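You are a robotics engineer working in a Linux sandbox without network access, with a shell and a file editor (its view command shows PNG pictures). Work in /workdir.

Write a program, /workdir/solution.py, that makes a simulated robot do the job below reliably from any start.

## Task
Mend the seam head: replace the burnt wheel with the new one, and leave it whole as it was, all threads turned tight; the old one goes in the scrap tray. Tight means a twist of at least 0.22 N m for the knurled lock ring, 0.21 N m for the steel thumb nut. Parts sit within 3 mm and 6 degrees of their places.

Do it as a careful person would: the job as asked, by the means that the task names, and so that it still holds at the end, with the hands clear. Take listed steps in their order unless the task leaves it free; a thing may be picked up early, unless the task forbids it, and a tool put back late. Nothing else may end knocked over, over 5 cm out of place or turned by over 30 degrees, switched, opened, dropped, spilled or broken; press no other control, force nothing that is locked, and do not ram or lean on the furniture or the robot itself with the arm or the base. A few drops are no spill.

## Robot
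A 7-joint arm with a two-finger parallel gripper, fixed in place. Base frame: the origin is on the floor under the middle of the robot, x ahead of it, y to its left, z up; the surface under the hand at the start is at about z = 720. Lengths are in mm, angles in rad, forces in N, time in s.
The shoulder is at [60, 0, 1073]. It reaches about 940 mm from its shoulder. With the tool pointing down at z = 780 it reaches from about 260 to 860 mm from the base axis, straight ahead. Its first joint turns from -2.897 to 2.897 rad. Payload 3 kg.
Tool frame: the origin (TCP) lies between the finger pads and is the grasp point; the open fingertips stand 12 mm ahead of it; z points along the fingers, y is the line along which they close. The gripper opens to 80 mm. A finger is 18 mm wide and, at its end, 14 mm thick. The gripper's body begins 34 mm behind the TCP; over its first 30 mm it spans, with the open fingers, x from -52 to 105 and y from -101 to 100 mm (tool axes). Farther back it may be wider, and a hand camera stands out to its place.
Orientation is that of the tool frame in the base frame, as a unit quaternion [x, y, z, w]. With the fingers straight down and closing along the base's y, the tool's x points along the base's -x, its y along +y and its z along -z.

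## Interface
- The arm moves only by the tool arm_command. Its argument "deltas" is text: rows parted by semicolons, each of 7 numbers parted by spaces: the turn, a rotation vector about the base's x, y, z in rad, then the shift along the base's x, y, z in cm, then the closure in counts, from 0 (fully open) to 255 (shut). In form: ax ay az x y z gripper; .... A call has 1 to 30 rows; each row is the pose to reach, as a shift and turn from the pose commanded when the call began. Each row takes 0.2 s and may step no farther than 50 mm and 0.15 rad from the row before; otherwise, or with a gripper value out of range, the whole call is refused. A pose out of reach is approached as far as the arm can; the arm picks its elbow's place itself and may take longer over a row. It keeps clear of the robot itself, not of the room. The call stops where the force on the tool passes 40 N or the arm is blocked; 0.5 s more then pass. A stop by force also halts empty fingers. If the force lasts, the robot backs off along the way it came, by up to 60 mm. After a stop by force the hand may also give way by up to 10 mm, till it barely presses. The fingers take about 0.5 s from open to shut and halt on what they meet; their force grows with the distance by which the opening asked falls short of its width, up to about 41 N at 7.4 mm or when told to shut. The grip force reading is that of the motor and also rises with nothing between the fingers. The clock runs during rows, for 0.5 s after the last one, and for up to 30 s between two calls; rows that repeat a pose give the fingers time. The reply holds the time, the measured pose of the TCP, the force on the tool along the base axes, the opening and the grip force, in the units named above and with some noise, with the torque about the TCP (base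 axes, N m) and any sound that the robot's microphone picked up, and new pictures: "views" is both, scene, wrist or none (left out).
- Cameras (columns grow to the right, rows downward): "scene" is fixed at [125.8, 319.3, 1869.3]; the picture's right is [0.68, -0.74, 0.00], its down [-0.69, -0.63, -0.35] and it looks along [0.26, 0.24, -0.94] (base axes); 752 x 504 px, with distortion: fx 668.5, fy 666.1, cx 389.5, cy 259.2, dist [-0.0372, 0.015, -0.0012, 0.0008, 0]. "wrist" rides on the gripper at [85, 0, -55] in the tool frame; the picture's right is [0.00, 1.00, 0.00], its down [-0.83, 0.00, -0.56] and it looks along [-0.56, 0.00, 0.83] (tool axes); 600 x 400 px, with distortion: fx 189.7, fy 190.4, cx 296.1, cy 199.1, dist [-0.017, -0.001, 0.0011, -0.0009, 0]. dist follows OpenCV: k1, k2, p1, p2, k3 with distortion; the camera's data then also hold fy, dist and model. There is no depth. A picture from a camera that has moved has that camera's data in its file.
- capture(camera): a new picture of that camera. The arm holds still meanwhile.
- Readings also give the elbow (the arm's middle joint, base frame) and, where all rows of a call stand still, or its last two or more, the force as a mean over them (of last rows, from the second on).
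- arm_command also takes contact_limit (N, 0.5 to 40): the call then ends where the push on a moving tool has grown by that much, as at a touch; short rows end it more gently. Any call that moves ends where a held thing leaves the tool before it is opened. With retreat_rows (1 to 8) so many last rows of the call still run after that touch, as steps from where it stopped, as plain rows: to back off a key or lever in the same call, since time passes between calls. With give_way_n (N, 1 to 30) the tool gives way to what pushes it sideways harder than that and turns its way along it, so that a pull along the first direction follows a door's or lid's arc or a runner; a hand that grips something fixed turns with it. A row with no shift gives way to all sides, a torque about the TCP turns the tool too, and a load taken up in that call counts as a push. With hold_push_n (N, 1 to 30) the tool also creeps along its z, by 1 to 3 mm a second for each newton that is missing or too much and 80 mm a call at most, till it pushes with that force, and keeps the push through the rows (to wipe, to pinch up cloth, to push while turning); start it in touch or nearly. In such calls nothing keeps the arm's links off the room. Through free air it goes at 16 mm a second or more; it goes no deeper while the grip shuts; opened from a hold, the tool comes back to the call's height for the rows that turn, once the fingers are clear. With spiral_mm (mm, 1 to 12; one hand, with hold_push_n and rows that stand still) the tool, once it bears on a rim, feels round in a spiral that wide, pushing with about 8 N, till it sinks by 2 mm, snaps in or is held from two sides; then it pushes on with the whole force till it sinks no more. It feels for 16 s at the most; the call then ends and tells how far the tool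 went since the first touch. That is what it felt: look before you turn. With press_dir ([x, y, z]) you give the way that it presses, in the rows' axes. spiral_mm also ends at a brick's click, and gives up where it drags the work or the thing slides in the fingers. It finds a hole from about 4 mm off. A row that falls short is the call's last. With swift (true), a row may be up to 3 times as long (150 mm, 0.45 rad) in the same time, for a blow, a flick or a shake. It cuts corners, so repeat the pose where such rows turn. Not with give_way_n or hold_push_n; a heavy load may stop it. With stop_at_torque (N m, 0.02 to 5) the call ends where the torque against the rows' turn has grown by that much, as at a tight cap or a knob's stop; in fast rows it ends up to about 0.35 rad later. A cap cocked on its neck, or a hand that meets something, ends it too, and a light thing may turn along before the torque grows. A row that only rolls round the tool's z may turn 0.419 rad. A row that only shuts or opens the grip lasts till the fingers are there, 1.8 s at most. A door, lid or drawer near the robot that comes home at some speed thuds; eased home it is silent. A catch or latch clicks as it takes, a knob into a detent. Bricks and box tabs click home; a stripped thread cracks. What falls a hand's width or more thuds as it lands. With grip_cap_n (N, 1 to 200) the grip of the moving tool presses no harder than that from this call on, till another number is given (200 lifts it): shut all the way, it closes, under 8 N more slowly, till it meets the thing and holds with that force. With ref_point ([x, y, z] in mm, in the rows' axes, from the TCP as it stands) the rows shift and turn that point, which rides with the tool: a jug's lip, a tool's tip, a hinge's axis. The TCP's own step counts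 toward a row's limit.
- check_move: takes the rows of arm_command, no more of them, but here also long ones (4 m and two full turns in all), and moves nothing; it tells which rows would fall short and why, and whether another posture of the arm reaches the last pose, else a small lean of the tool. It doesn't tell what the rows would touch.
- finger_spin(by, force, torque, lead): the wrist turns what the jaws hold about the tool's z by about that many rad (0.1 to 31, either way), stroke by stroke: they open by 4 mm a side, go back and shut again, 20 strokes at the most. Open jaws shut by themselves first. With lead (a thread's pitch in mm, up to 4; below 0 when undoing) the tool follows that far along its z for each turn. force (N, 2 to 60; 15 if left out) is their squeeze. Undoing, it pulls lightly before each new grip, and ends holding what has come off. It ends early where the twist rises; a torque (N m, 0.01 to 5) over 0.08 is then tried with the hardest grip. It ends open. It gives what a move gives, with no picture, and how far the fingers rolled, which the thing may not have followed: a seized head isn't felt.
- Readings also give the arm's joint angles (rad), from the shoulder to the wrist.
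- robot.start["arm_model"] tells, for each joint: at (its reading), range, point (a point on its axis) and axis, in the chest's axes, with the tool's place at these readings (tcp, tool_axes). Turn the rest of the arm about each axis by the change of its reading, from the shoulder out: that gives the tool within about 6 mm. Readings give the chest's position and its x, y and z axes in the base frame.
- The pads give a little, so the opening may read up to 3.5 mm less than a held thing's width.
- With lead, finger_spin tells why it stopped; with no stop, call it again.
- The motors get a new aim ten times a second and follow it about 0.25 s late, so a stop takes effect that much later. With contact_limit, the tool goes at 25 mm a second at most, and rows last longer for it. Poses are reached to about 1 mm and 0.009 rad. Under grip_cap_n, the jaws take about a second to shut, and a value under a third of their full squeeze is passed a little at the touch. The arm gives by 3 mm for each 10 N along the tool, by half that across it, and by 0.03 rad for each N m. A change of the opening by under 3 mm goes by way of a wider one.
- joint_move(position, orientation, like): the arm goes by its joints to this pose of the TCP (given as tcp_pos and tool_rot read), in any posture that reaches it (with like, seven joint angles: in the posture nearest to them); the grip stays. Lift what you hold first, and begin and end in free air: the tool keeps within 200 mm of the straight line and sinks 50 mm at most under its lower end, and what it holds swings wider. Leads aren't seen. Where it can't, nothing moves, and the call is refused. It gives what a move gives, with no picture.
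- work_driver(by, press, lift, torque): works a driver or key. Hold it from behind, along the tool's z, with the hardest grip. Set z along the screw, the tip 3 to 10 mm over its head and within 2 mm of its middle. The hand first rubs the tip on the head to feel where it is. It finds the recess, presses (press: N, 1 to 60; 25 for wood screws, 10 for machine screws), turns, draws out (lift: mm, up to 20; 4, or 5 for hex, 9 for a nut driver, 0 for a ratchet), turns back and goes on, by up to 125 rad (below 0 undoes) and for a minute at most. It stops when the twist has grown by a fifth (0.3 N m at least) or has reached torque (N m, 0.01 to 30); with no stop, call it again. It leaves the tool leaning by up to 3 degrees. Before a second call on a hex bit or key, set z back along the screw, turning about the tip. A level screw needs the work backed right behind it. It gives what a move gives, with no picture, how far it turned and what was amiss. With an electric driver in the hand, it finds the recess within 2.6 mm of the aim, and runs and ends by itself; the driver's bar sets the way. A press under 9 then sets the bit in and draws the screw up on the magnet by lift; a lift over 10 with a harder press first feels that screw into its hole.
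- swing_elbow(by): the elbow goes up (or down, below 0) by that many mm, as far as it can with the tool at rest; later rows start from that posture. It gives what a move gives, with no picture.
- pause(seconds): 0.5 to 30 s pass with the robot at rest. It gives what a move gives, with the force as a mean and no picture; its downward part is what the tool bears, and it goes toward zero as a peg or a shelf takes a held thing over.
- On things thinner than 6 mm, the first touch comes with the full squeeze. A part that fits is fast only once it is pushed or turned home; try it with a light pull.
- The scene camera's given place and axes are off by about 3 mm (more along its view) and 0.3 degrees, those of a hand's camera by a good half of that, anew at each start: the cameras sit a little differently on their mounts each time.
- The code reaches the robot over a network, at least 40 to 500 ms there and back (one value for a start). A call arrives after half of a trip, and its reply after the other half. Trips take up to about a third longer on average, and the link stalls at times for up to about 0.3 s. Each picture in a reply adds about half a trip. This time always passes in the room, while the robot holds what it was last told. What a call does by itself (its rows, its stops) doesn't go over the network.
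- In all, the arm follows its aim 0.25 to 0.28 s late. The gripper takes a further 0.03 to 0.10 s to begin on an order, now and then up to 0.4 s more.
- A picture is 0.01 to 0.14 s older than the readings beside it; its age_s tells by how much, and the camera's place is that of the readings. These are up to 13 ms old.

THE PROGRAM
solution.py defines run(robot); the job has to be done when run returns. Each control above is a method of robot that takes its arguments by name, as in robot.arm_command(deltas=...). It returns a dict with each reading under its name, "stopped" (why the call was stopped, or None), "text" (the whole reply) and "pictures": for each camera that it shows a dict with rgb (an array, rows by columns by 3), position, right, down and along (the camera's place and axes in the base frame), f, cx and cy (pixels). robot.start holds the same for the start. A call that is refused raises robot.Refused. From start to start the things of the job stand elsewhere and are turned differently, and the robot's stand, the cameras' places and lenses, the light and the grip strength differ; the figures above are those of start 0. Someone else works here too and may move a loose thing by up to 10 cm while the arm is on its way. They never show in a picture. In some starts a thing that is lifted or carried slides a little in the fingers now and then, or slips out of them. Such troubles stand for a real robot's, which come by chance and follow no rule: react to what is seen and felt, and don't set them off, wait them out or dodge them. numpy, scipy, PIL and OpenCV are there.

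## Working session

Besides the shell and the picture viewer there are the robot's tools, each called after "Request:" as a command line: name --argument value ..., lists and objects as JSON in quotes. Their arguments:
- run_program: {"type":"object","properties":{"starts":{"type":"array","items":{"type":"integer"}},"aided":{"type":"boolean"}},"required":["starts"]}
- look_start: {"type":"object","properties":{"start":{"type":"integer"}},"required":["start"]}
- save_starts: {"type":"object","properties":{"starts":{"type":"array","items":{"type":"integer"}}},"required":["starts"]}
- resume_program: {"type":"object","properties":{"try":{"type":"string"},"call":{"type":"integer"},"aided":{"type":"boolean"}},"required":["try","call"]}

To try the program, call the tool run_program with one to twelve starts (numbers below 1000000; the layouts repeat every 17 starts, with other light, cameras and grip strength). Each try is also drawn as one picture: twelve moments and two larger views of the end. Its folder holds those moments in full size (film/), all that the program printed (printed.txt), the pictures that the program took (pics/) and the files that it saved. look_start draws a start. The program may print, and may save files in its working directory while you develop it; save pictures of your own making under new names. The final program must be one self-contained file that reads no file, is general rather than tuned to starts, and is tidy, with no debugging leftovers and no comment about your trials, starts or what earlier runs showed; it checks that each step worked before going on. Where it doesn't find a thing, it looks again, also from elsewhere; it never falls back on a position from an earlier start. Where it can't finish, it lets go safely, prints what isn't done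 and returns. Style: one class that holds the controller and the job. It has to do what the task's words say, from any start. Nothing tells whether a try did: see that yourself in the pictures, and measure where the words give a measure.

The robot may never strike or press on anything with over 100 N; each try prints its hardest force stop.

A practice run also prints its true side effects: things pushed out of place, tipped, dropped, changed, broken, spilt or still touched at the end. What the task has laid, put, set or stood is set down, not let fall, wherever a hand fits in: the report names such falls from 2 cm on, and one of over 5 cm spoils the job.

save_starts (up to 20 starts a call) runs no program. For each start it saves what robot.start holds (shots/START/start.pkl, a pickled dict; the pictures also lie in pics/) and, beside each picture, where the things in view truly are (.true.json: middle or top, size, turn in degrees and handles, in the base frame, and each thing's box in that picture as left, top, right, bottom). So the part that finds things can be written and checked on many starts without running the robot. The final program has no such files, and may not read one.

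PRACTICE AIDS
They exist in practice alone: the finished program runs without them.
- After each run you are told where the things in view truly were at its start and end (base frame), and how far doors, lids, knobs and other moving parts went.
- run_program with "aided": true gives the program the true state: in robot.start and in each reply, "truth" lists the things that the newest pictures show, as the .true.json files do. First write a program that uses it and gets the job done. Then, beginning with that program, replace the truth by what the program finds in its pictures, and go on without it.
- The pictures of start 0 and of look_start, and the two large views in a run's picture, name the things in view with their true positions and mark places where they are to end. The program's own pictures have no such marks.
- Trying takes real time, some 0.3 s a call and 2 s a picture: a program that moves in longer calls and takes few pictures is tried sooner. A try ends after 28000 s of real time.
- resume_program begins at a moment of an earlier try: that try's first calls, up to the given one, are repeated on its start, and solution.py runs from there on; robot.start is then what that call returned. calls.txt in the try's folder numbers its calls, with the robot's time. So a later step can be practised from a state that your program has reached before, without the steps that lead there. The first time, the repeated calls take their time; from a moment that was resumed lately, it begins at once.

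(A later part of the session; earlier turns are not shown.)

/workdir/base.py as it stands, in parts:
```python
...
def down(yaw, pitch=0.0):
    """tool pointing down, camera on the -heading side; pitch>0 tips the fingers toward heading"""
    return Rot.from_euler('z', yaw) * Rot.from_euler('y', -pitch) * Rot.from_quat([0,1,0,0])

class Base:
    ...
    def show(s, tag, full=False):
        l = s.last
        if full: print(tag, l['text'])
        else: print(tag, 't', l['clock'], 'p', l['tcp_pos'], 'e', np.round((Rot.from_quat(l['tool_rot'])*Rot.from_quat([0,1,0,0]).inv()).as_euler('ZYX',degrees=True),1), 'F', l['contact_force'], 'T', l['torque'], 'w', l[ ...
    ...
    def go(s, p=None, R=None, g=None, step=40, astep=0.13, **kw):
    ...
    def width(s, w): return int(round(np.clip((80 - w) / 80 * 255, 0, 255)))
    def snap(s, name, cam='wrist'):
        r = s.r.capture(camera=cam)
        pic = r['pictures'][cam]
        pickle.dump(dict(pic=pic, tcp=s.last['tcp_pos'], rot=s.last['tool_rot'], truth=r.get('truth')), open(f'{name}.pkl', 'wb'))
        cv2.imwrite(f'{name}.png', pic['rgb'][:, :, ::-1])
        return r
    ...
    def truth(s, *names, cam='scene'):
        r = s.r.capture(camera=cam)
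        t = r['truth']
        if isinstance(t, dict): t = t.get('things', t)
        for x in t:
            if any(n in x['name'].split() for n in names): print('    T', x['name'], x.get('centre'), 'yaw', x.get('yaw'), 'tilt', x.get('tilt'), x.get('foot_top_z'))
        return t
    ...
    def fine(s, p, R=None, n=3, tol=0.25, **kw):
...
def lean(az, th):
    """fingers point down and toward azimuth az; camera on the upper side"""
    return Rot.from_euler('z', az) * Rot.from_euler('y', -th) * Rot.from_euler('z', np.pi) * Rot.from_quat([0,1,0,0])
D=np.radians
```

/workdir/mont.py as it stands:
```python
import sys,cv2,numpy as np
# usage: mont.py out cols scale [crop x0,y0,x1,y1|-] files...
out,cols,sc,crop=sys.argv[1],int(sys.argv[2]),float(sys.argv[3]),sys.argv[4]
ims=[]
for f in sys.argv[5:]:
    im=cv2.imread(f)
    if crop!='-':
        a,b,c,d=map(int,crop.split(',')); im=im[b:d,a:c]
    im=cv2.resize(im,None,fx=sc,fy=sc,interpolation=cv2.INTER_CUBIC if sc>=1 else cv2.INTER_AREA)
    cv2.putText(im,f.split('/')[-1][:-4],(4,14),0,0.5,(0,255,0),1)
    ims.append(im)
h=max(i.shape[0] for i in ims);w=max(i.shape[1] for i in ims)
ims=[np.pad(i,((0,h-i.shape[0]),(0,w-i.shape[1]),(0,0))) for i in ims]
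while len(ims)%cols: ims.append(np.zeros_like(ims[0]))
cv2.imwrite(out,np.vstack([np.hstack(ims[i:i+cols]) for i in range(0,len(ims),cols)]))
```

Request:
resume_program --try "runs/009_start7" --call 161 --aided true

```text
start 7: the program ran to its end; ended at 856 s after 103 calls; force stops 0; side effects: none; picture: runs/010_start7/film.png
truly, at the start (base frame, mm): new wheel middle [651.0, 264.0, 731.0], turned 147.0 degrees; clamp flange middle [700.0, 50.0, 808.0], turned -90.0 degrees; fibre washer middle [700.0, 50.0, 818.0], turned -90.0 degrees; water swivel middle [700.0, 50.0, 854.0], turned -90.0 degrees; bearing bridge middle [700.0, 50.0, 873.0], turned -90.0 degrees; knurled lock ring middle [700.0, 50.0, 831.0], turned -90.0 degrees; steel thumb nut middle [700.0, 135.0, 888.0], turned -90.0 degrees; steel thumb nut middle [700.0, -35.0, 888.0], turned -90.0 degrees; burnt wheel middle [700.0, 50.0, 791.0], turned -90.0 degrees; scrap tray top [606.0, -218.0, 724.0], turned -63.0 degrees
truly, at the end (base frame, mm): new wheel middle [651.0, 264.0, 731.0], turned 147.0 degrees; clamp flange middle [763.0, -230.0, 726.0], turned -90.0 degrees; fibre washer middle [744.0, -149.0, 724.0], turned -91.0 degrees; water swivel middle [498.0, 2.0, 732.0], turned -90.0 degrees; bearing bridge middle [422.0, 50.0, 726.0], turned -90.0 degrees; knurled lock ring middle [501.0, -61.0, 727.0], turned -157.0 degrees; steel thumb nut middle [499.0, 134.0, 729.0], turned -67.0 degrees; steel thumb nut middle [500.0, 75.0, 729.0], turned 179.0 degrees; burnt wheel middle [607.0, -217.0, 735.0], turned -90.0 degrees; scrap tray top [604.0, -218.0, 724.0], turned -63.0 degrees; scrap tray middle [604.0, -218.0, 732.0], turned -63.0 degrees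; leaflet middle [954.0, 173.0, 853.0], turned -95.0 degrees
.7, -54.4, 1320.7]
    T clamp flange [700.0, 51.0, 908.0] yaw -90.0 tilt 0 [901.0, 914.0]
over t 806.3 p [761.0, -229.9, 939.0] e [179.5  45.   -0.3] F [1.0, 0.3, -1.7] T [0.0, 0.01, -0.03] w 51.6 ff 39.3 stop 
     q [-0.445, 0.798, -0.079, 1.319, -2.182, -0.48, -1.225] [311.3, -125.3, 1234.2]
down t 809.8 p [760.6, -229.3, 750.0] e [179.6  45.   -0.2] F [0.1, 1.9, -2.0] T [-0.03, 0.04, -0.06] w 51.6 ff 39.3 stop stopped in row 2: the force on the tool changed by as much as was aske
     q [-0.827, 1.206, 0.457, 1.293, -2.241, -0.126, -1.646] [304.2, -212.5, 1113.1]
    T clamp flange [763.0, -230.0, 743.0] yaw -90.0 tilt 0 [737.0, 749.0]
    T clamp flange [763.0, -230.0, 726.0] yaw -90.0 tilt 0 [720.0, 732.0]
     q [-0.485, 0.499, 0.485, 1.995, -2.243, 0.155, -1.089] [267.6, -68.0, 1314.3]
low t 821.7 p [696.5, 51.0, 815.5] e [179.9  45.   -0.1] F [0.1, -0.4, 0.4] T [-0.01, 0.03, 0.02] w 53.6 ff 0.1 stop 
     q [-0.525, 0.717, 0.552, 1.95, -2.499, 0.305, -0.934] [306.4, -89.8, 1264.0]
touch t 826.8 p [697.2, 50.1, 803.0] e [179.7  45.3  -0.1] F [-0.4, 0.0, 0.7] T [-0.03, 0.03, -0.01] w 53.6 ff 0.2 stop stopped in row 7: the force on the tool changed by as much as was aske
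grip t 831.4 p [697.7, 50.5, 804.5] e [179.5  45.4  -0.2] F [0.3, 0.0, 4.7] T [0.13, -0.02, 0.05] w 45.3 ff 38.9 stop 
     ['mean force: [-0.31, -1.07, 2.18]']
     q [-0.522, 0.747, 0.552, 1.939, -2.524, 0.33, -0.915] [313.2, -94.1, 1257.1]
    T burnt wheel [700.0, 50.0, 791.0] yaw -90.0 tilt 0 [780.0, 802.0]
lift t 837.4 p [697.7, 49.9, 914.7] e [179.5  45.2  -0.3] F [-0.6, 0.3, -5.1] T [-0.01, -0.01, -0.02] w 45.3 ff 38.9 stop 
     q [-0.457, 0.469, 0.454, 2.002, -2.213, 0.136, -1.093] [263.4, -62.9, 1319.3]
    T burnt wheel [700.0, 50.0, 901.0] yaw -90.0 tilt 0 [890.0, 912.0]
over t 840.5 p [605.4, -217.8, 939.6] e [179.5  45.2  -0.2] F [-0.7, 0.4, -6.8] T [0.02, -0.04, 0.0] w 45.3 ff 38.9 stop 
     q [-1.417, 0.572, 0.89, 2.035, -2.508, -0.122, -1.358] [154.0, -202.7, 1307.7]
down t 844.0 p [605.1, -217.1, 750.1] e [179.6  45.   -0.2] F [0.2, -0.3, -4.4] T [-0.05, 0.14, 0.04] w 45.3 ff 39.2 stop stopped in row 2: the force on the tool changed by as much as was aske
     q [-1.511, 1.22, 0.909, 1.972, -2.656, 0.223, -1.726] [143.5, -309.8, 1133.9]
    T burnt wheel [607.0, -217.0, 736.0] yaw -90.0 tilt 0 [725.0, 748.0]
    T burnt wheel [607.0, -217.0, 735.0] yaw -90.0 tilt 0 [724.0, 746.0]
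     q [-1.052, 0.841, 1.033, 2.265, -2.471, 0.579, -1.241] [252.9, -194.6, 1254.9]
```

```bash
cd /workdir; d=runs/010_start7; grep -v "mean force" $d/printed.txt | head -40; tail -1 $d/calls.txt; python3 mont.py pics/m.png 4 2 190,160,410,360 $d/{washer,flange,burnt}_{0,1,2,3}.png $d/bare1.png
```

```text
     q [-0.209, 0.466, 0.202, 1.943, -2.388, 0.061, -0.838] [271.8, -27.5, 1316.9]
low t 757.1 p [697.1, 48.5, 838.1] e [-179.9   45.    -0.1] F [-0.7, 1.0, -0.5] T [0.0, -0.02, 0.01] w 47.0 ff 0.0 stop 
     q [-0.298, 0.611, 0.319, 1.922, -2.562, 0.185, -0.724] [301.2, -46.2, 1288.2]
touch t 762.1 p [697.6, 49.2, 828.9] e [-179.8   45.    -0. ] F [-1.3, 0.5, 1.4] T [-0.04, 0.02, 0.0] w 47.0 ff 0.0 stop stopped in row 6: the force on the tool changed by as much as was aske
grip t 766.7 p [698.7, 49.7, 829.7] e [179.9  45.   -0.1] F [-0.2, 0.0, -0.8] T [0.0, 0.02, 0.01] w 38.8 ff 39.0 stop 
     q [-0.298, 0.632, 0.325, 1.911, -2.569, 0.199, -0.723] [304.7, -48.0, 1280.8]
    T fibre washer [700.0, 50.0, 819.0] yaw -90.0 tilt 0 [814.0, 823.0]
lift t 771.1 p [698.6, 50.7, 914.5] e [179.9  45.   -0.1] F [0.1, 0.7, -0.2] T [0.02, 0.02, -0.02] w 38.8 ff 39.0 stop 
     q [-0.19, 0.445, 0.178, 1.948, -2.339, 0.045, -0.876] [266.6, -24.4, 1322.7]
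    T fibre washer [700.0, 51.0, 903.0] yaw -90.0 tilt 0 [899.0, 908.0]
over t 773.8 p [741.4, -150.9, 939.9] e [-180.    45.    -0.2] F [-0.6, -0.2, -0.2] T [0.0, 0.0, -0.03] w 38.9 ff 38.4 stop 
     q [-0.55, 0.642, 0.222, 1.574, -2.457, -0.264, -1.026] [284.6, -114.7, 1279.5]
down t 778.0 p [741.5, -149.7, 736.0] e [-179.9   44.9    0.1] F [-0.1, 0.1, 1.1] T [0.02, 0.02, 0.05] w 39.2 ff 38.7 stop stopped in row 2: the force on the tool changed by as much as was aske
     q [-0.874, 1.162, 0.627, 1.515, -2.601, 0.093, -1.339] [301.9, -214.0, 1135.9]
    T fibre washer [743.0, -150.0, 725.0] yaw -90.0 tilt 0 [720.0, 729.0]
    T fibre washer [744.0, -149.0, 724.0] yaw -91.0 tilt 0 [720.0, 729.0]
     q [-0.445, 0.49, 0.443, 1.99, -2.246, 0.14, -1.073] [268.3, -59.2, 1317.1]
low t 789.8 p [699.0, 51.4, 828.4] e [179.8  44.9   0. ] F [0.5, -0.5, 0.0] T [-0.04, -0.02, -0.02] w 59.9 ff 0.0 stop 
     q [-0.48, 0.675, 0.506, 1.948, -2.456, 0.274, -0.934] [306.4, -81.4, 1274.5]
grip t 797.6 p [698.0, 50.2, 814.5] e [179.6  45.   -0. ] F [-0.2, 0.9, 2.7] T [-0.08, 0.0, 0.04] w 51.6 ff 38.7 stop 
     q [-0.487, 0.71, 0.515, 1.941, -2.496, 0.297, -0.909] [310.5, -88.4, 1265.4]
    T clamp flange [700.0, 50.0, 808.0] yaw -90.0 tilt 0 [802.0, 814.0]
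lift t 803.1 p [697.9, 51.0, 913.9] e [179.4  45.   -0.2] F [-0.1, -0.6, -1.2] T [-0.01, 0.01, -0.02] w 51.6 ff 38.4 stop 
     q [-0.421, 0.466, 0.415, 1.997, -2.215, 0.126, -1.077] [265.7, -54.4, 1320.7]
    T clamp flange [700.0, 51.0, 908.0] yaw -90.0 tilt 0 [901.0, 914.0]
over t 806.3 p [761.0, -229.9, 939.0] e [179.5  45.   -0.3] F [1.0, 0.3, -1.7] T [0.0, 0.01, -0.03] w 51.6 ff 39.3 stop 
     q [-0.445, 0.798, -0.079, 1.319, -2.182, -0.48, -1.225] [311.3, -125.3, 1234.2]
down t 809.8 p [760.6, -229.3, 750.0] e [179.6  45.   -0.2] F [0.1, 1.9, -2.0] T [-0.03, 0.04, -0.06] w 51.6 ff 39.3 stop stopped in row 2: the force on the tool changed by as much as was aske
     q [-0.827, 1.206, 0.457, 1.293, -2.241, -0.126, -1.646] [304.2, -212.5, 1113.1]
    T clamp flange [763.0, -230.0, 743.0] yaw -90.0 tilt 0 [737.0, 749.0]
    T clamp flange [763.0, -230.0, 726.0] yaw -90.0 tilt 0 [720.0, 732.0]
     q [-0.485, 0.499, 0.485, 1.995, -2.243, 0.155, -1.089] [267.6, -68.0, 1314.3]
low t 821.7 p [696.5, 51.0, 815.5] e [179.9  45.   -0.1] F [0.1, -0.4, 0.4] T [-0.01, 0.03, 0.02] w 53.6 ff 0.1 stop 
     q [-0.525, 0.717, 0.552, 1.95, -2.499, 0.305, -0.934] [306.4, -89.8, 1264.0]
touch t 826.8 p [697.2, 50.1, 803.0] e [179.7  45.3  -0.1] F [-0.4, 0.0, 0.7] T [-0.03, 0.03, -0.01] w 53.6 ff 0.2 stop stopped in row 7: the force on the tool changed by as much as was aske
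grip t 831.4 p [697.7, 50.5, 804.5] e [179.5  45.4  -0.2] F [0.3, 0.0, 4.7] T [0.13, -0.02, 0.05] w 45.3 ff 38.9 stop 
     q [-0.522, 0.747, 0.552, 1.939, -2.524, 0.33, -0.915] [313.2, -94.1, 1257.1]
    T burnt wheel [700.0, 50.0, 791.0] yaw -90.0 tilt 0 [780.0, 802.0]
lift t 837.4 p [697.7, 49.9, 914.7] e [179.5  45.2  -0.3] F [-0.6, 0.3, -5.1] T [-0.01, -0.01, -0.02] w 45.3 ff 38.9 stop 
     q [-0.457, 0.469, 0.454, 2.002, -2.213, 0.136, -1.093] [263.4, -62.9, 1319.3]
264 856.2 s arm_command
```

View /workdir/pics/m.png

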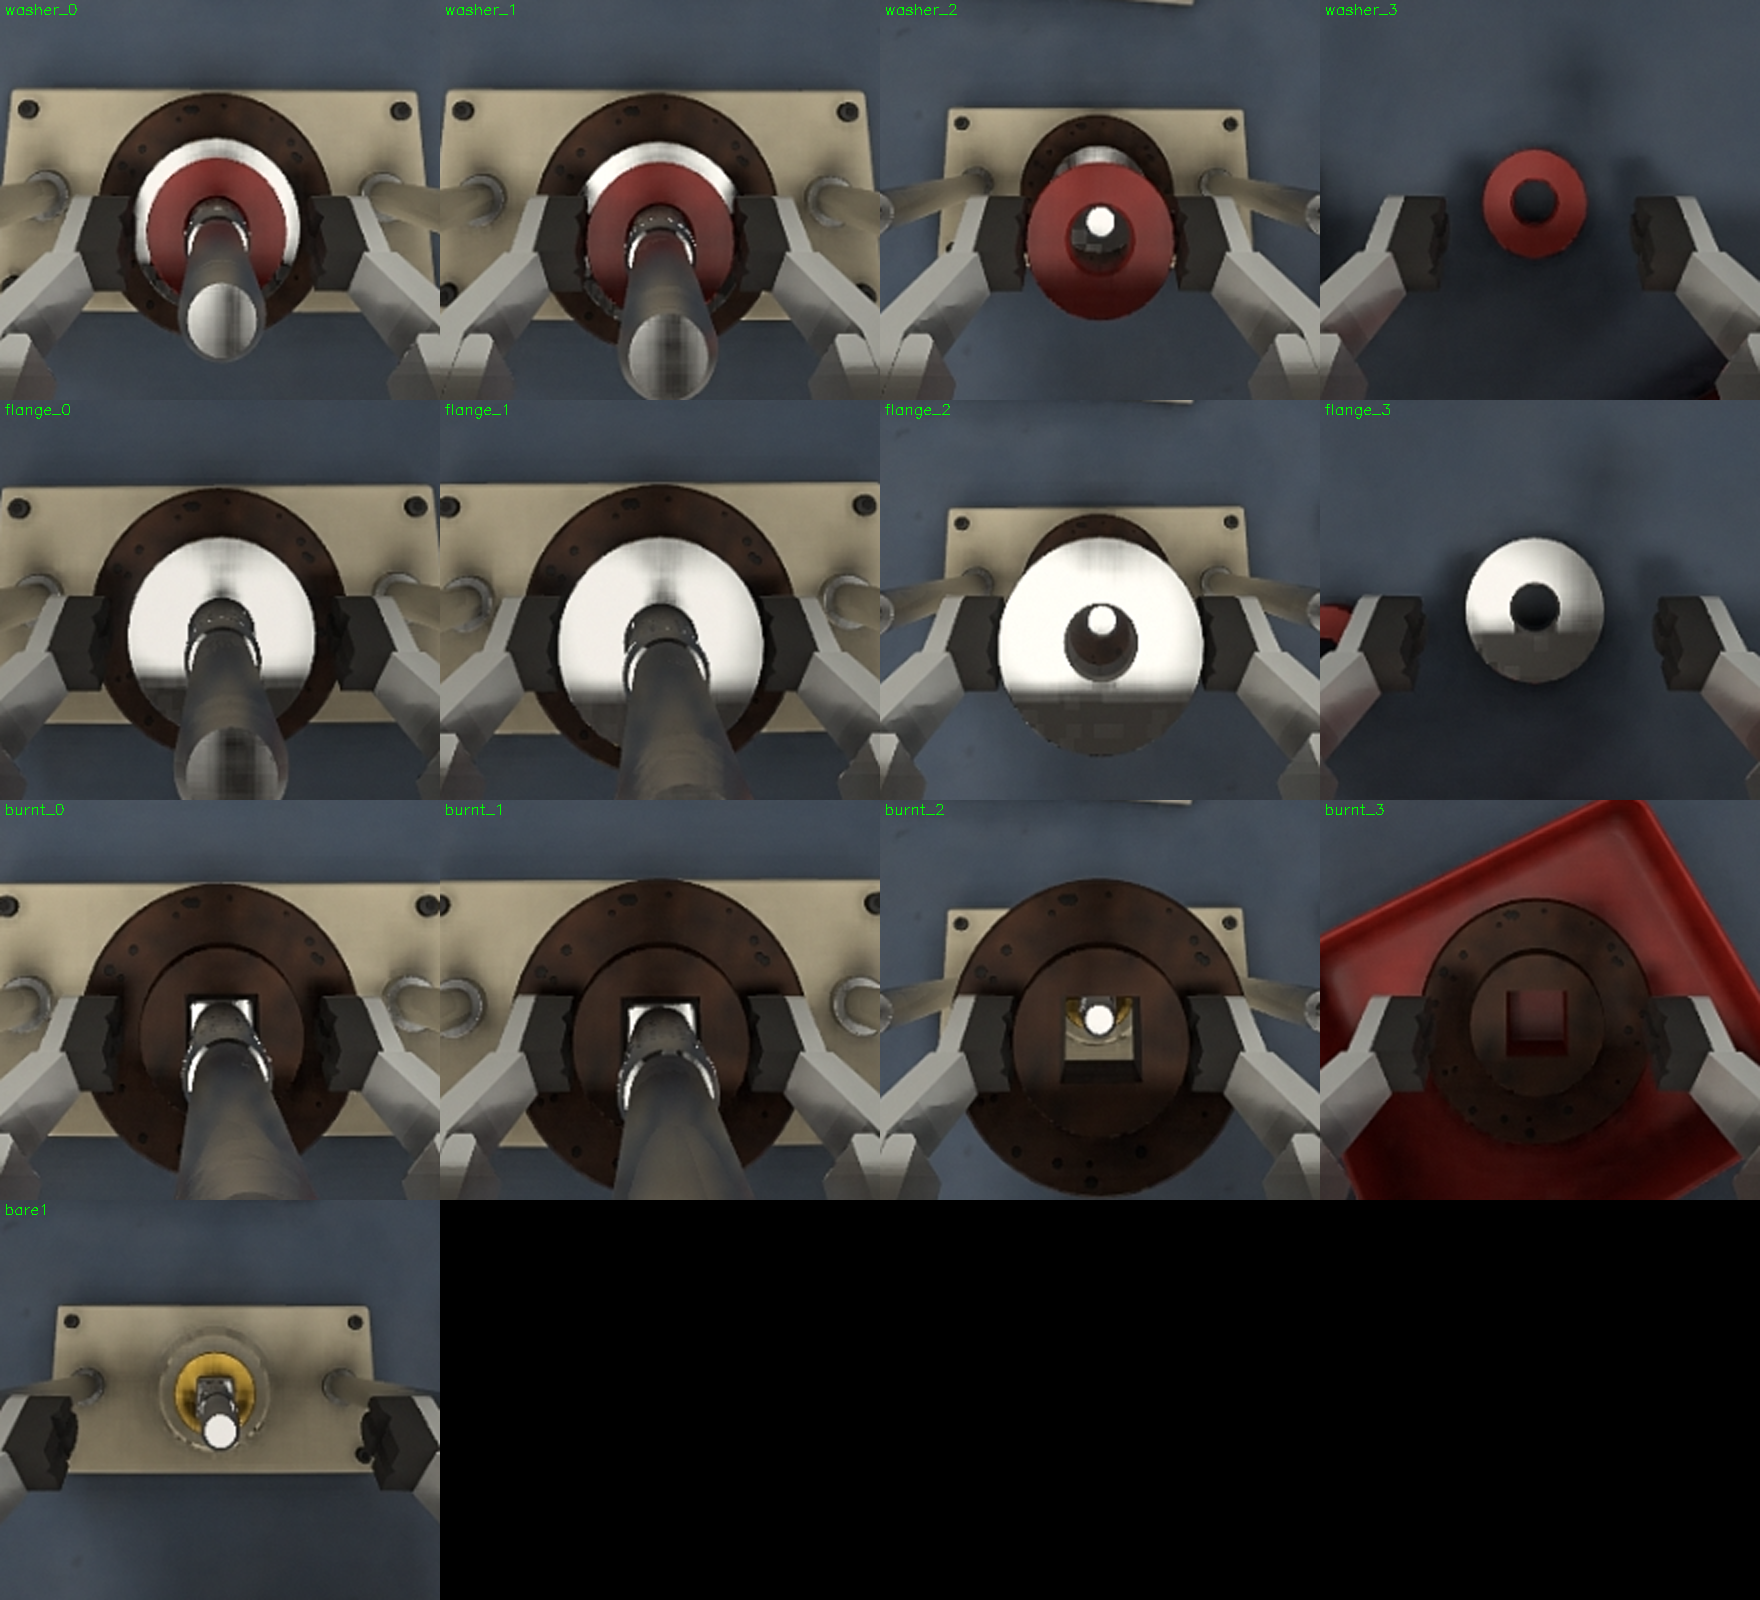

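```bash
cd /workdir; cat > exp2.py <<'EOF'
def run(robot):
    b = Base(robot)
    R=lean(0,D(45))
    J=lambda: print('     q',b.last['joint angles'])
    b.go([620,150,950],down(D(150))); J()
    b.go([651,264,940],down(D(77)),g=b.width(66)); J()
    b.go([651,264,790]); b.snap('new_look'); b.fine([651,264,742]); b.go(g=255); b.show('grip'); b.go([651,264,770]); b.show('up'); b.truth('new',cam='wrist'); b.snap('new_heldtop')
    b.go([540,300,770],down(D(110))); b.go([540,300,735],contact_limit=5); b.show('down'); b.go(g=b.width(60)); b.go([540,300,820]); 
    b.go([540,300,820],down(D(180))); J(); b.go([538,300,790],R); J(); b.snap('new_look2')
    for name,w,zg,zs in (('new',58,744.5,804.5),('flange',64,736,818),('washer',52,735.7,829.7)):
        if name!='new':
            park={'flange':[763,-230],'washer':[744,-149]}[name]
            b.go([park[0]-2,park[1],930],R); b.go([park[0]-2,park[1],775],g=b.width(w)); b.snap(name+'_look')
        t=[x for x in b.truth(name,cam='wrist') if name in x['name']][0]; c=t['centre']
        Rg=lean(D((t['yaw']+45)%90-45),D(45))
        b.fine([c[0]-2,c[1],zg+15],Rg,g=b.width(w),n=1)
        b.fine([c[0]-2,c[1],zg],Rg,n=2); b.go(g=255); b.show('grip'); J()
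        b.go(b.p+[0,0,30]); b.go([b.p[0],b.p[1],935]); b.go([698,50,935],R)
        b.fine([698,50,882+zg-720+4],R); b.show('over'); J(); b.snap(name+'_held'); b.truth(name,cam='wrist')
        b.go([698,50,zs-3],step=5,contact_limit=8); b.show('in'); b.truth(name,cam='wrist'); J()
        b.go(g=b.width(w)); b.truth(name,cam='wrist'); b.go([698,50,930],step=20); b.snap(name+'_done')
    b.go([620,50,950],down(D(150))); J()
    b.go([501,-61,940],down(D(90)),g=b.width(60)); J()
    b.go([501,-61,780]); b.snap('ring_look'); b.fine([501,-61,735]); b.go(g=255); b.show('grip')
    b.go([501,-61,920]); b.go([700,50,920],down(D(157.5))); b.fine([700,50,902]); b.snap('ring_held'); b.truth('ring',cam='wrist')
    b.go([700,50,848.8],step=5,contact_limit=6); b.show('in'); b.truth('ring',cam='wrist')
EOF
cat base.py exp2.py > solution.py
```

```text
(no output)
```

Request:
resume_program --try "runs/010_start7" --call 264 --aided true

```text
start 7: the program ran to its end; ended at 973 s after 110 calls; force stops 0; side effects: lock ring is still touched; picture: runs/011_start7/film.png
truly, at the start (base frame, mm): new wheel middle [651.0, 264.0, 731.0], turned 147.0 degrees; clamp flange middle [700.0, 50.0, 808.0], turned -90.0 degrees; fibre washer middle [700.0, 50.0, 818.0], turned -90.0 degrees; water swivel middle [700.0, 50.0, 854.0], turned -90.0 degrees; bearing bridge middle [700.0, 50.0, 873.0], turned -90.0 degrees; knurled lock ring middle [700.0, 50.0, 831.0], turned -90.0 degrees; steel thumb nut middle [700.0, 135.0, 888.0], turned -90.0 degrees; steel thumb nut middle [700.0, -35.0, 888.0], turned -90.0 degrees; burnt wheel middle [700.0, 50.0, 791.0], turned -90.0 degrees; scrap tray top [606.0, -218.0, 724.0], turned -63.0 degrees
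truly, at the end (base frame, mm): new wheel middle [700.0, 50.0, 791.0], turned 180.0 degrees; clamp flange middle [700.0, 50.0, 808.0], turned -91.0 degrees; fibre washer middle [700.0, 50.0, 818.0], turned -91.0 degrees; water swivel middle [498.0, 2.0, 732.0], turned -90.0 degrees; bearing bridge middle [422.0, 50.0, 726.0], turned -90.0 degrees; knurled lock ring middle [700.0, 50.0, 843.0], turned -89.0 degrees; steel thumb nut middle [499.0, 134.0, 729.0], turned -67.0 degrees; steel thumb nut middle [500.0, 75.0, 729.0], turned 179.0 degrees; burnt wheel middle [601.0, -216.0, 735.0], turned -92.0 degrees; scrap tray top [598.0, -217.0, 724.0], turned -66.0 degrees; leaflet middle [954.0, 173.0, 853.0], turned -95.0 degrees; scrap tray middle [598.0, -217.0, 732.0], turned -66.0 degrees
 stop stopped in row 20: the force on the tool changed by as much as was ask
    T new wheel [701.0, 50.0, 811.0] yaw 180.0 tilt 1 [799.0, 823.0]
     q [-0.7, 0.78, 0.726, 1.981, -2.417, 0.374, -1.133]
    T new wheel [700.0, 50.0, 791.0] yaw 180.0 tilt 0 [780.0, 802.0]
    T clamp flange [763.0, -230.0, 726.0] yaw -90.0 tilt 0 [720.0, 732.0]
grip t 912.5 p [760.4, -230.6, 738.2] e [179.6  44.7  -0. ] F [7.4, 0.8, 21.9] T [-0.48, 1.41, -0.19] w 51.3 ff 39.1 stop 
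     q [-0.888, 1.255, 0.524, 1.328, -2.096, -0.073, -1.876]
over t 920.2 p [697.9, 50.3, 901.9] e [179.6  44.7  -0. ] F [0.0, -0.2, -2.1] T [0.01, 0.02, 0.0] w 51.4 ff 38.8 stop 
     q [-0.78, 0.611, 0.805, 2.047, -2.147, 0.3, -1.326]
    T clamp flange [700.0, 50.0, 890.0] yaw -90.0 tilt 0 [883.0, 896.0]
in t 924.8 p [697.5, 50.4, 820.3] e [179.8  44.7   0. ] F [-1.7, -1.7, 0.2] T [-0.03, 0.0, 0.0] w 51.4 ff 38.8 stop stopped in row 18: the force on the tool changed by as much as was ask
    T clamp flange [700.0, 50.0, 808.0] yaw -90.0 tilt 0 [802.0, 814.0]
     q [-0.757, 0.826, 0.787, 1.995, -2.389, 0.419, -1.206]
    T clamp flange [700.0, 50.0, 808.0] yaw -90.0 tilt 0 [802.0, 814.0]
    T fibre washer [744.0, -149.0, 724.0] yaw -91.0 tilt 0 [720.0, 729.0]
grip t 936.4 p [741.1, -149.4, 734.9] e [179.   44.8  -0. ] F [0.9, 0.7, 1.4] T [0.02, 0.0, 0.02] w 38.8 ff 38.9 stop 
     q [-0.988, 1.232, 0.742, 1.573, -2.471, 0.182, -1.583]
over t 943.8 p [698.2, 49.2, 901.6] e [179.8  45.   -0.2] F [0.4, 0.6, 0.2] T [-0.01, 0.0, 0.0] w 38.8 ff 38.7 stop 
     q [-0.775, 0.609, 0.794, 2.044, -2.171, 0.291, -1.306]
    T fibre washer [701.0, 49.0, 891.0] yaw -89.0 tilt 0 [887.0, 896.0]
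in t 947.6 p [697.3, 49.5, 829.0] e [-180.   45.    0.] F [0.2, -0.7, 5.5] T [0.0, 0.03, 0.01] w 38.8 ff 39.0 stop 
    T fibre washer [700.0, 50.0, 818.0] yaw -89.0 tilt 0 [814.0, 823.0]
     q [-0.745, 0.792, 0.773, 1.998, -2.389, 0.394, -1.185]
    T fibre washer [700.0, 50.0, 818.0] yaw -91.0 tilt 0 [814.0, 823.0]
     q [-0.969, 0.419, 1.101, 2.128, -0.49, 0.881, -2.194]
     q [-1.281, -0.223, 1.161, 2.546, 0.321, 0.714, -1.943]
grip t 962.3 p [500.2, -60.7, 734.4] e [89.9  0.4 -0.2] F [-0.9, 0.5, 0.4] T [0.03, 0.03, 0.02] w 40.8 ff 38.9 stop 
    T knurled lock ring [701.0, 50.0, 895.0] yaw -89.0 tilt 1 [888.0, 903.0]
in t 972.5 p [699.1, 50.0, 850.0] e [157.7   0.    0. ] F [2.0, 1.5, -2.2] T [-0.02, -0.01, 0.01] w 40.5 ff 39.2 stop 
    T knurled lock ring [700.0, 50.0, 843.0] yaw -89.0 tilt 0 [835.0, 851.0]
```

```bash
cd /workdir; d=runs/011_start7; grep -v "mean force" $d/printed.txt | head -24; tail -1 $d/calls.txt; python3 mont.py pics/m.png 4 2 190,160,410,360 $d/new_{look,heldtop,look2,held,done}.png $d/flange_{held,done}.png $d/washer_{held,done}.png $d/ring_{look,held}.png
```

```text
     q [-0.894, 0.682, 1.278, 2.033, -0.787, 1.037, -1.84]
     q [-0.372, 0.675, 0.935, 1.772, -0.634, 1.031, -0.531]
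grip t 867.3 p [650.9, 263.4, 742.2] e [76.8  0.3 -0. ] F [-1.3, -0.8, 0.0] T [0.06, -0.22, -0.08] w 45.5 ff 38.5 stop 
up t 868.2 p [650.9, 264.2, 769.4] e [76.8  0.3  0.1] F [-0.1, -0.9, -5.3] T [-0.01, 0.04, -0.01] w 45.5 ff 38.8 stop 
    T new wheel [651.0, 265.0, 758.0] yaw 147.0 tilt 0 [747.0, 769.0]
down t 872.2 p [540.3, 299.4, 742.4] e [110.    0.3   0.1] F [0.0, 0.5, -5.4] T [0.01, 0.01, 0.0] w 45.5 ff 39.1 stop stopped in row 1: the force on the tool changed by as much as was aske
     q [-0.48, 0.883, 1.059, 2.075, -1.065, 0.876, -1.92]
     q [-0.216, 0.717, 0.805, 2.255, -2.199, 0.841, -0.819]
    T new wheel [540.0, 301.0, 731.0] yaw -180.0 tilt 0 [720.0, 742.0]
grip t 884.9 p [537.8, 301.8, 743.9] e [-179.2   45.3    0.7] F [-1.1, -0.6, 1.1] T [0.12, -0.14, -0.03] w 45.4 ff 38.8 stop 
     q [-0.164, 0.841, 0.745, 2.206, -2.297, 0.906, -0.778]
over t 894.3 p [697.4, 49.5, 910.0] e [179.9  45.   -0.1] F [0.8, -0.2, -5.7] T [0.0, 0.01, 0.01] w 45.4 ff 39.2 stop 
     q [-0.723, 0.559, 0.735, 2.04, -2.159, 0.248, -1.276]
    T new wheel [700.0, 50.0, 897.0] yaw 180.0 tilt 1 [886.0, 909.0]
in t 899.0 p [698.5, 49.5, 823.8] e [179.9  45.   -0.1] F [0.9, -1.1, -5.7] T [0.01, 0.05, 0.03] w 45.4 ff 38.9 stop stopped in row 20: the force on the tool changed by as much as was ask
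    T new wheel [701.0, 50.0, 811.0] yaw 180.0 tilt 1 [799.0, 823.0]
     q [-0.7, 0.78, 0.726, 1.981, -2.417, 0.374, -1.133]
    T new wheel [700.0, 50.0, 791.0] yaw 180.0 tilt 0 [780.0, 802.0]
    T clamp flange [763.0, -230.0, 726.0] yaw -90.0 tilt 0 [720.0, 732.0]
grip t 912.5 p [760.4, -230.6, 738.2] e [179.6  44.7  -0. ] F [7.4, 0.8, 21.9] T [-0.48, 1.41, -0.19] w 51.3 ff 39.1 stop 
     q [-0.888, 1.255, 0.524, 1.328, -2.096, -0.073, -1.876]
over t 920.2 p [697.9, 50.3, 901.9] e [179.6  44.7  -0. ] F [0.0, -0.2, -2.1] T [0.01, 0.02, 0.0] w 51.4 ff 38.8 stop 
     q [-0.78, 0.611, 0.805, 2.047, -2.147, 0.3, -1.326]
    T clamp flange [700.0, 50.0, 890.0] yaw -90.0 tilt 0 [883.0, 896.0]
374 972.6 s capture
```

View /workdir/pics/m.png

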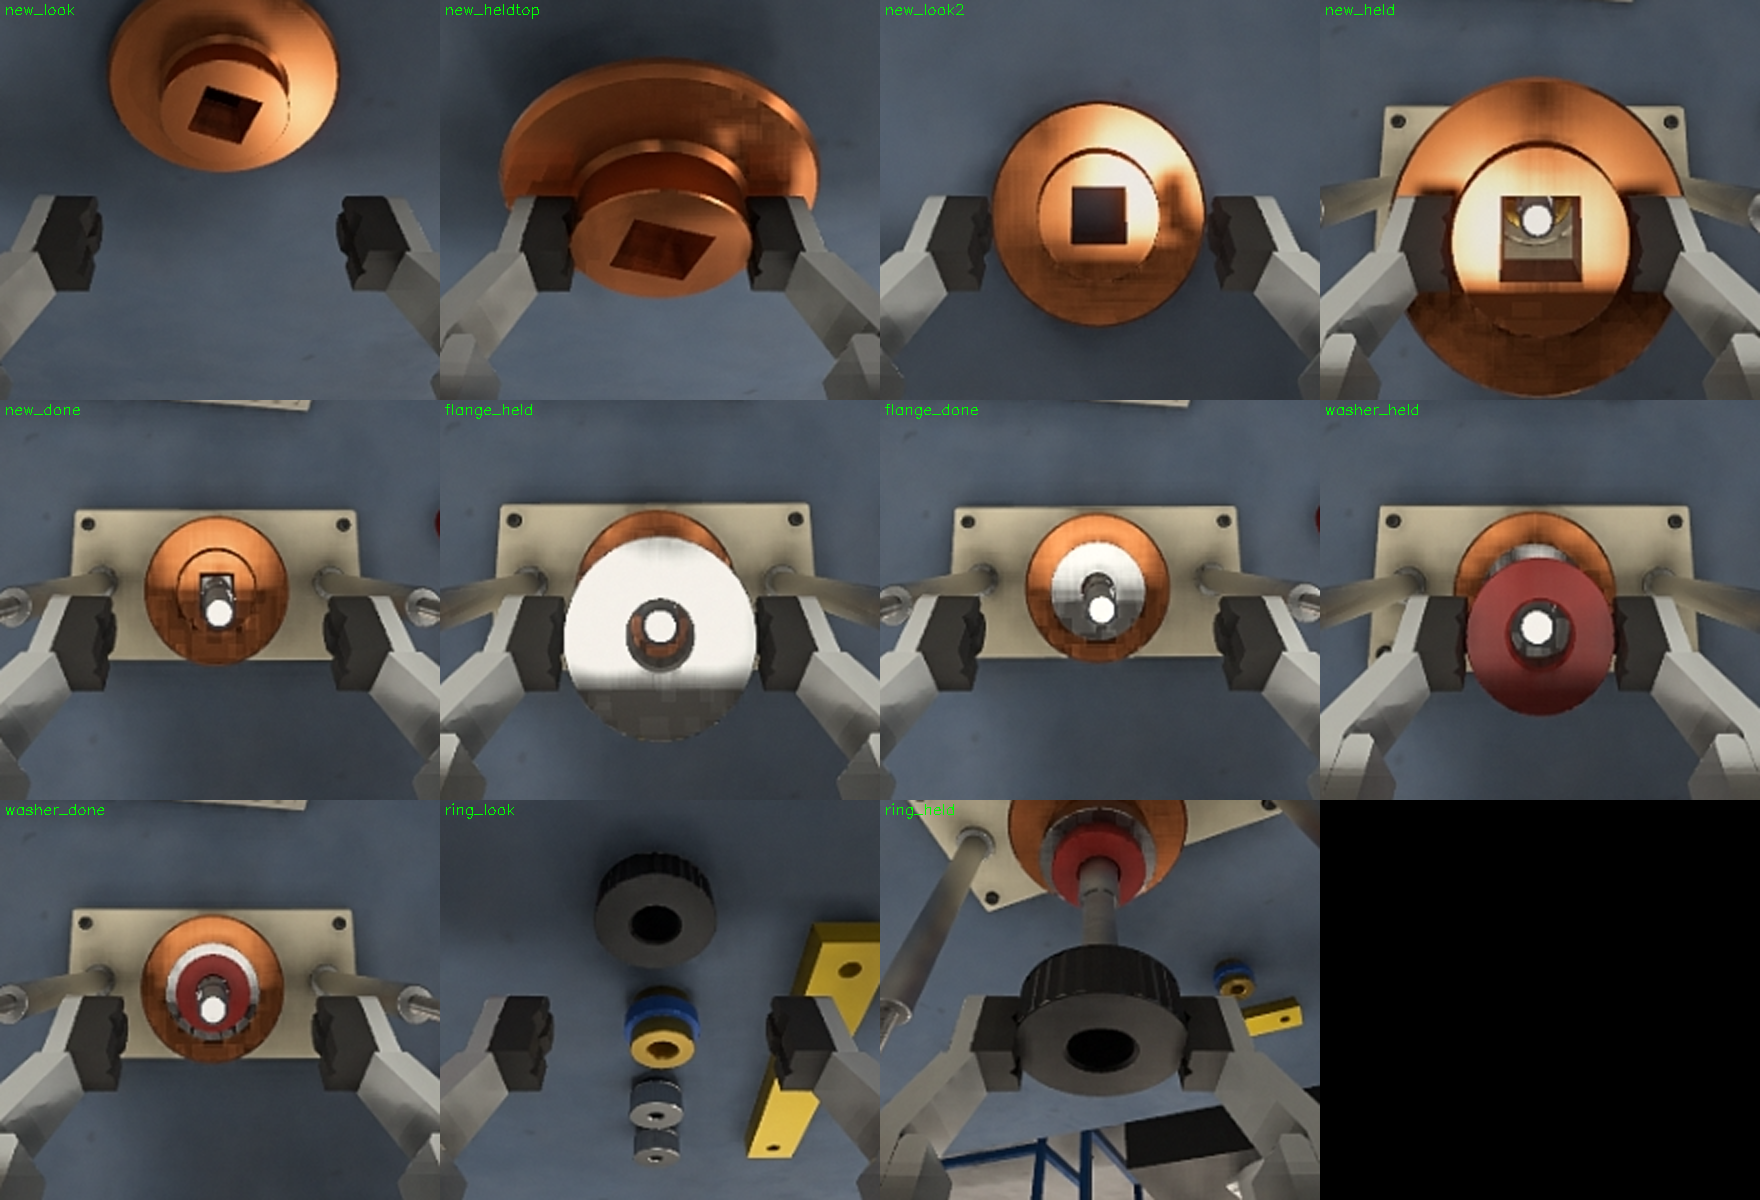

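```bash
cd /workdir; cat > exp2.py <<'EOF'
def run(robot):
    b = Base(robot)
    c=np.array([700,50,849.3])
    a1,a0=D(22.5),D(157.5)
    o=b.width(52)
    b.go(g=o); b.truth('ring',cam='wrist'); b.fine(c+[0,0,2],down(a0))
    for st in range(0,22):
        up=2 if st<4 else 0
        dn=2 if st<4 else 0.6
        if st==4: b.fine(c,down(a1),g=o)
        rows=[]
        if st: rows=[(c+[0,0,up-dn],down(a1),o)]+[(c+[0,0,up],down(a1+(a0-a1)*k/6),o) for k in range(1,7)]
        rows+=[(c+[0,0,up],down(a0),255)]
        b.rows(rows)
        n=6 if st<14 else 24
        rows=[(c+[0,0,up-dn*k/n],down(a0+(a1-a0)*k/n),255) for k in range(1,n+1)]
        b.rows(rows,stop_at_torque=0.15); b.show('stroke %d'%st)
        if st<4 or st>12: b.truth('ring',cam='wrist')
        if b.last['stopped']: break
    yaw=(b.R*down(0).inv()).as_rotvec()[2]
    for k in range(30):
        yaw-=0.04
        b.rows([(b.p,down(yaw),255)]*3); b.show('t')
        if k%3==0: b.truth('ring',cam='wrist')
        if b.last['torque'][2]>0.4: break
    b.truth('ring',cam='wrist')
    b.go(g=o); b.truth('ring',cam='wrist'); b.go([700,50,930],step=15)
    b.go([498,2,930],down(D(90))); b.go([498,2,780]); b.snap('sw_look'); b.fine([498,2,741]); b.go(g=255); b.show('grip')
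    b.go([498,2,920]); b.go([700,50,920]); b.fine([700,50,906]); b.snap('sw_held'); b.truth('swivel',cam='wrist')
    b.go([700,50,858],step=5,contact_limit=6); b.show('in'); b.truth('swivel',cam='wrist')
    b.go(g=o); b.go([700,50,930],step=15)
    b.go([422,50,930],down(D(90))); b.go([422,50,800]); b.snap('br_look'); b.fine([422,50,733.5]); b.go(g=255); b.show('grip')
    b.go([422,50,925]); b.go([700,50,925]); b.fine([700,50,909]); b.snap('br_held'); b.truth('bridge',cam='wrist')
    b.go([700,50,876],step=5,contact_limit=6); b.show('in'); b.truth('bridge',cam='wrist')
    b.go(g=o); b.go([700,50,930],step=15)
    b.go([499,134,930],down(D(90))); b.go([499,134,780]); b.snap('nut_look'); b.fine([499,134,737]); b.go(g=255); b.show('grip')
    b.go([499,134,925]); b.go([700,135,925],down(D(200))); b.fine([700,135,913]); b.snap('nut_held'); b.truth('nut',cam='wrist')
EOF
cat base.py exp2.py > solution.py
```

```text
(no output)
```

Request:
resume_program --try "runs/011_start7" --call 374 --aided true

```text
start 7: the program crashed; ended at 980 s after 10 calls; force stops 0; side effects: lock ring is still touched; picture: runs/012_start7/film.png
truly, at the start (base frame, mm): new wheel middle [651.0, 264.0, 731.0], turned 147.0 degrees; clamp flange middle [700.0, 50.0, 808.0], turned -90.0 degrees; fibre washer middle [700.0, 50.0, 818.0], turned -90.0 degrees; water swivel middle [700.0, 50.0, 854.0], turned -90.0 degrees; bearing bridge middle [700.0, 50.0, 873.0], turned -90.0 degrees; knurled lock ring middle [700.0, 50.0, 831.0], turned -90.0 degrees; steel thumb nut middle [700.0, 135.0, 888.0], turned -90.0 degrees; steel thumb nut middle [700.0, -35.0, 888.0], turned -90.0 degrees; burnt wheel middle [700.0, 50.0, 791.0], turned -90.0 degrees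; scrap tray top [606.0, -218.0, 724.0], turned -63.0 degrees
truly, at the end (base frame, mm): new wheel middle [700.0, 50.0, 791.0], turned 180.0 degrees; clamp flange middle [700.0, 50.0, 808.0], turned -91.0 degrees; fibre washer middle [700.0, 50.0, 818.0], turned -91.0 degrees; water swivel middle [498.0, 2.0, 732.0], turned -90.0 degrees; bearing bridge middle [422.0, 50.0, 726.0], turned -90.0 degrees; knurled lock ring middle [700.0, 50.0, 839.0], turned 135.0 degrees; steel thumb nut middle [499.0, 134.0, 729.0], turned -67.0 degrees; steel thumb nut middle [500.0, 75.0, 729.0], turned 179.0 degrees; burnt wheel middle [601.0, -216.0, 735.0], turned -92.0 degrees; leaflet middle [954.0, 173.0, 853.0], turned -95.0 degrees; scrap tray middle [598.0, -217.0, 732.0], turned -66.0 degrees
    T knurled lock ring [700.0, 50.0, 840.0] yaw -89.0 tilt 0 [832.0, 847.0]
stroke 0 t 979.8 p [699.0, 49.7, 851.3] e [22.7 -0.   0.1] F [-4.4, -2.7, 2.9] T [0.06, -0.02, 0.01] w 40.2 ff 38.8 stop 
    T knurled lock ring [700.0, 50.0, 839.0] yaw 135.0 tilt 0 [832.0, 847.0]
Traceback (most recent call last):
  File "solution.py", line 93, in run
    b.rows(rows)
    ~~~~~~^^^^^^
  File "solution.py", line 24, in rows
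    s.last = s.r.arm_command(deltas='; '.join(txt), **kw)
             ~~~~~~~~~~~~~~~^^^^^^^^^^^^^^^^^^^^^^^^^^^^^
Refused: row 2 steps farther than a row can; nothing moved
```

```bash
cd /workdir; d=runs/012_start7; grep -v "mean force" $d/printed.txt | head -40; tail -1 $d/calls.txt; 
```

```text
    T knurled lock ring [700.0, 50.0, 840.0] yaw -89.0 tilt 0 [832.0, 847.0]
stroke 0 t 979.8 p [699.0, 49.7, 851.3] e [22.7 -0.   0.1] F [-4.4, -2.7, 2.9] T [0.06, -0.02, 0.01] w 40.2 ff 38.8 stop 
    T knurled lock ring [700.0, 50.0, 839.0] yaw 135.0 tilt 0 [832.0, 847.0]
Traceback (most recent call last):
  File "solution.py", line 93, in run
    b.rows(rows)
    ~~~~~~^^^^^^
  File "solution.py", line 24, in rows
    s.last = s.r.arm_command(deltas='; '.join(txt), **kw)
             ~~~~~~~~~~~~~~~^^^^^^^^^^^^^^^^^^^^^^^^^^^^^
Refused: row 2 steps farther than a row can; nothing moved
383 979.9 s capture
```

```bash
cd /workdir; sed -i 's/+\[(c+\[0,0,up\],down(a1+(a0-a1)\*k\/6),o)/+[(c+[0,0,up-dn+dn*k\/6],down(a1+(a0-a1)*k\/6),o)/' exp2.py; cat base.py exp2.py > solution.py
```

```text
(no output)
```

Request:
resume_program --try "runs/011_start7" --call 374 --aided true

```text
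start 7: the program ran to its end; ended at 1141 s after 123 calls; force stops 0; side effects: bridge nut is still touched; picture: runs/013_start7/film.png
truly, at the start (base frame, mm): new wheel middle [651.0, 264.0, 731.0], turned 147.0 degrees; clamp flange middle [700.0, 50.0, 808.0], turned -90.0 degrees; fibre washer middle [700.0, 50.0, 818.0], turned -90.0 degrees; water swivel middle [700.0, 50.0, 854.0], turned -90.0 degrees; bearing bridge middle [700.0, 50.0, 873.0], turned -90.0 degrees; knurled lock ring middle [700.0, 50.0, 831.0], turned -90.0 degrees; steel thumb nut middle [700.0, 135.0, 888.0], turned -90.0 degrees; steel thumb nut middle [700.0, -35.0, 888.0], turned -90.0 degrees; burnt wheel middle [700.0, 50.0, 791.0], turned -90.0 degrees; scrap tray top [606.0, -218.0, 724.0], turned -63.0 degrees
truly, at the end (base frame, mm): new wheel middle [700.0, 50.0, 791.0], turned 180.0 degrees; clamp flange middle [700.0, 50.0, 808.0], turned -91.0 degrees; fibre washer middle [700.0, 50.0, 818.0], turned -91.0 degrees; water swivel middle [700.0, 50.0, 854.0], turned -90.0 degrees; bearing bridge middle [700.0, 49.0, 873.0], turned -90.0 degrees; knurled lock ring middle [700.0, 50.0, 831.0], turned -90.0 degrees; steel thumb nut middle [700.0, 134.0, 905.0], turned 43.0 degrees; steel thumb nut middle [500.0, 75.0, 729.0], turned 179.0 degrees; burnt wheel middle [601.0, -216.0, 735.0], turned -92.0 degrees; leaflet middle [954.0, 173.0, 853.0], turned -95.0 degrees; scrap tray middle [598.0, -217.0, 732.0], turned -66.0 degrees
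] w 40.1 ff 39.1 stop 
t t 1071.4 p [699.5, 49.7, 848.5] e [35.6  0.  -0.1] F [-0.2, -0.1, -0.2] T [0.0, 0.02, 0.26] w 40.1 ff 39.2 stop 
t t 1072.6 p [699.5, 49.7, 848.4] e [33.6  0.   0. ] F [0.1, -1.0, 0.0] T [0.0, 0.01, 0.29] w 40.1 ff 38.8 stop 
    T knurled lock ring [700.0, 50.0, 831.0] yaw -79.0 tilt 0 [823.0, 838.0]
t t 1073.8 p [699.5, 49.7, 848.4] e [31.4  0.   0. ] F [0.2, 0.5, 0.1] T [-0.06, -0.01, 0.34] w 40.1 ff 38.7 stop 
t t 1075.0 p [699.5, 49.7, 848.4] e [29.1  0.   0. ] F [-0.7, -0.5, 0.2] T [0.0, 0.01, 0.37] w 40.1 ff 39.3 stop 
t t 1076.2 p [699.4, 49.7, 848.4] e [26.7  0.   0. ] F [-0.1, -0.3, -0.5] T [0.03, 0.02, 0.36] w 40.1 ff 39.3 stop 
    T knurled lock ring [700.0, 50.0, 831.0] yaw -85.0 tilt 0 [823.0, 838.0]
t t 1077.5 p [699.4, 49.7, 848.4] e [24.7  0.   0. ] F [-0.5, -1.0, 0.8] T [0.02, 0.0, 0.38] w 40.1 ff 39.3 stop 
t t 1078.6 p [699.4, 49.7, 848.4] e [22.5  0.   0. ] F [0.0, -1.0, 0.4] T [-0.05, 0.0, 0.32] w 40.1 ff 39.0 stop 
t t 1079.8 p [698.9, 49.7, 848.6] e [20.9  0.   0. ] F [-2.1, -1.5, -0.3] T [0.03, 0.01, 0.85] w 40.2 ff 38.7 stop 
    T knurled lock ring [700.0, 50.0, 831.0] yaw -90.0 tilt 0 [823.0, 838.0]
    T knurled lock ring [700.0, 50.0, 831.0] yaw -90.0 tilt 0 [823.0, 838.0]
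    T knurled lock ring [700.0, 50.0, 831.0] yaw -90.0 tilt 0 [823.0, 838.0]
grip t 1091.5 p [498.2, 1.3, 741.9] e [90.   0.  -0.3] F [1.1, -0.6, 0.2] T [-0.01, -0.01, -0.01] w 33.1 ff 39.0 stop 
    T water swivel [699.0, 50.0, 895.0] yaw -89.0 tilt 1 [883.0, 908.0]
in t 1100.9 p [700.4, 49.6, 863.7] e [90.   0.   0.2] F [-0.4, -0.7, 1.5] T [-0.03, -0.04, 0.0] w 33.1 ff 39.0 stop stopped in row 10: the force on the tool changed by as much as was ask
    T water swivel [700.0, 50.0, 854.0] yaw -90.0 tilt 1 [841.0, 866.0]
grip t 1112.2 p [421.2, 51.0, 733.2] e [90.4 -0.2 -0.1] F [0.4, 0.2, 0.3] T [-0.05, 0.01, -0.05] w 30.0 ff 38.9 stop 
    T bearing bridge [700.0, 49.0, 901.0] yaw -90.0 tilt 0 [895.0, 908.0]
in t 1121.6 p [700.1, 49.7, 880.3] e [90.  -0.2  0. ] F [-0.2, -0.3, -1.1] T [0.08, -0.02, 0.0] w 30.0 ff 38.6 stop stopped in row 7: the force on the tool changed by as much as was aske
    T bearing bridge [700.0, 49.0, 873.0] yaw -90.0 tilt 0 [867.0, 879.0]
grip t 1132.2 p [498.8, 133.4, 737.7] e [89.9  0.4 -0.2] F [-0.2, -0.9, -0.8] T [0.02, -0.02, -0.02] w 27.4 ff 39.5 stop 
    T steel thumb nut [700.0, 134.0, 905.0] yaw 43.0 tilt 1 [896.0, 914.0]
    T steel thumb nut [500.0, 75.0, 729.0] yaw 179.0 tilt 0 [720.0, 738.0]
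```

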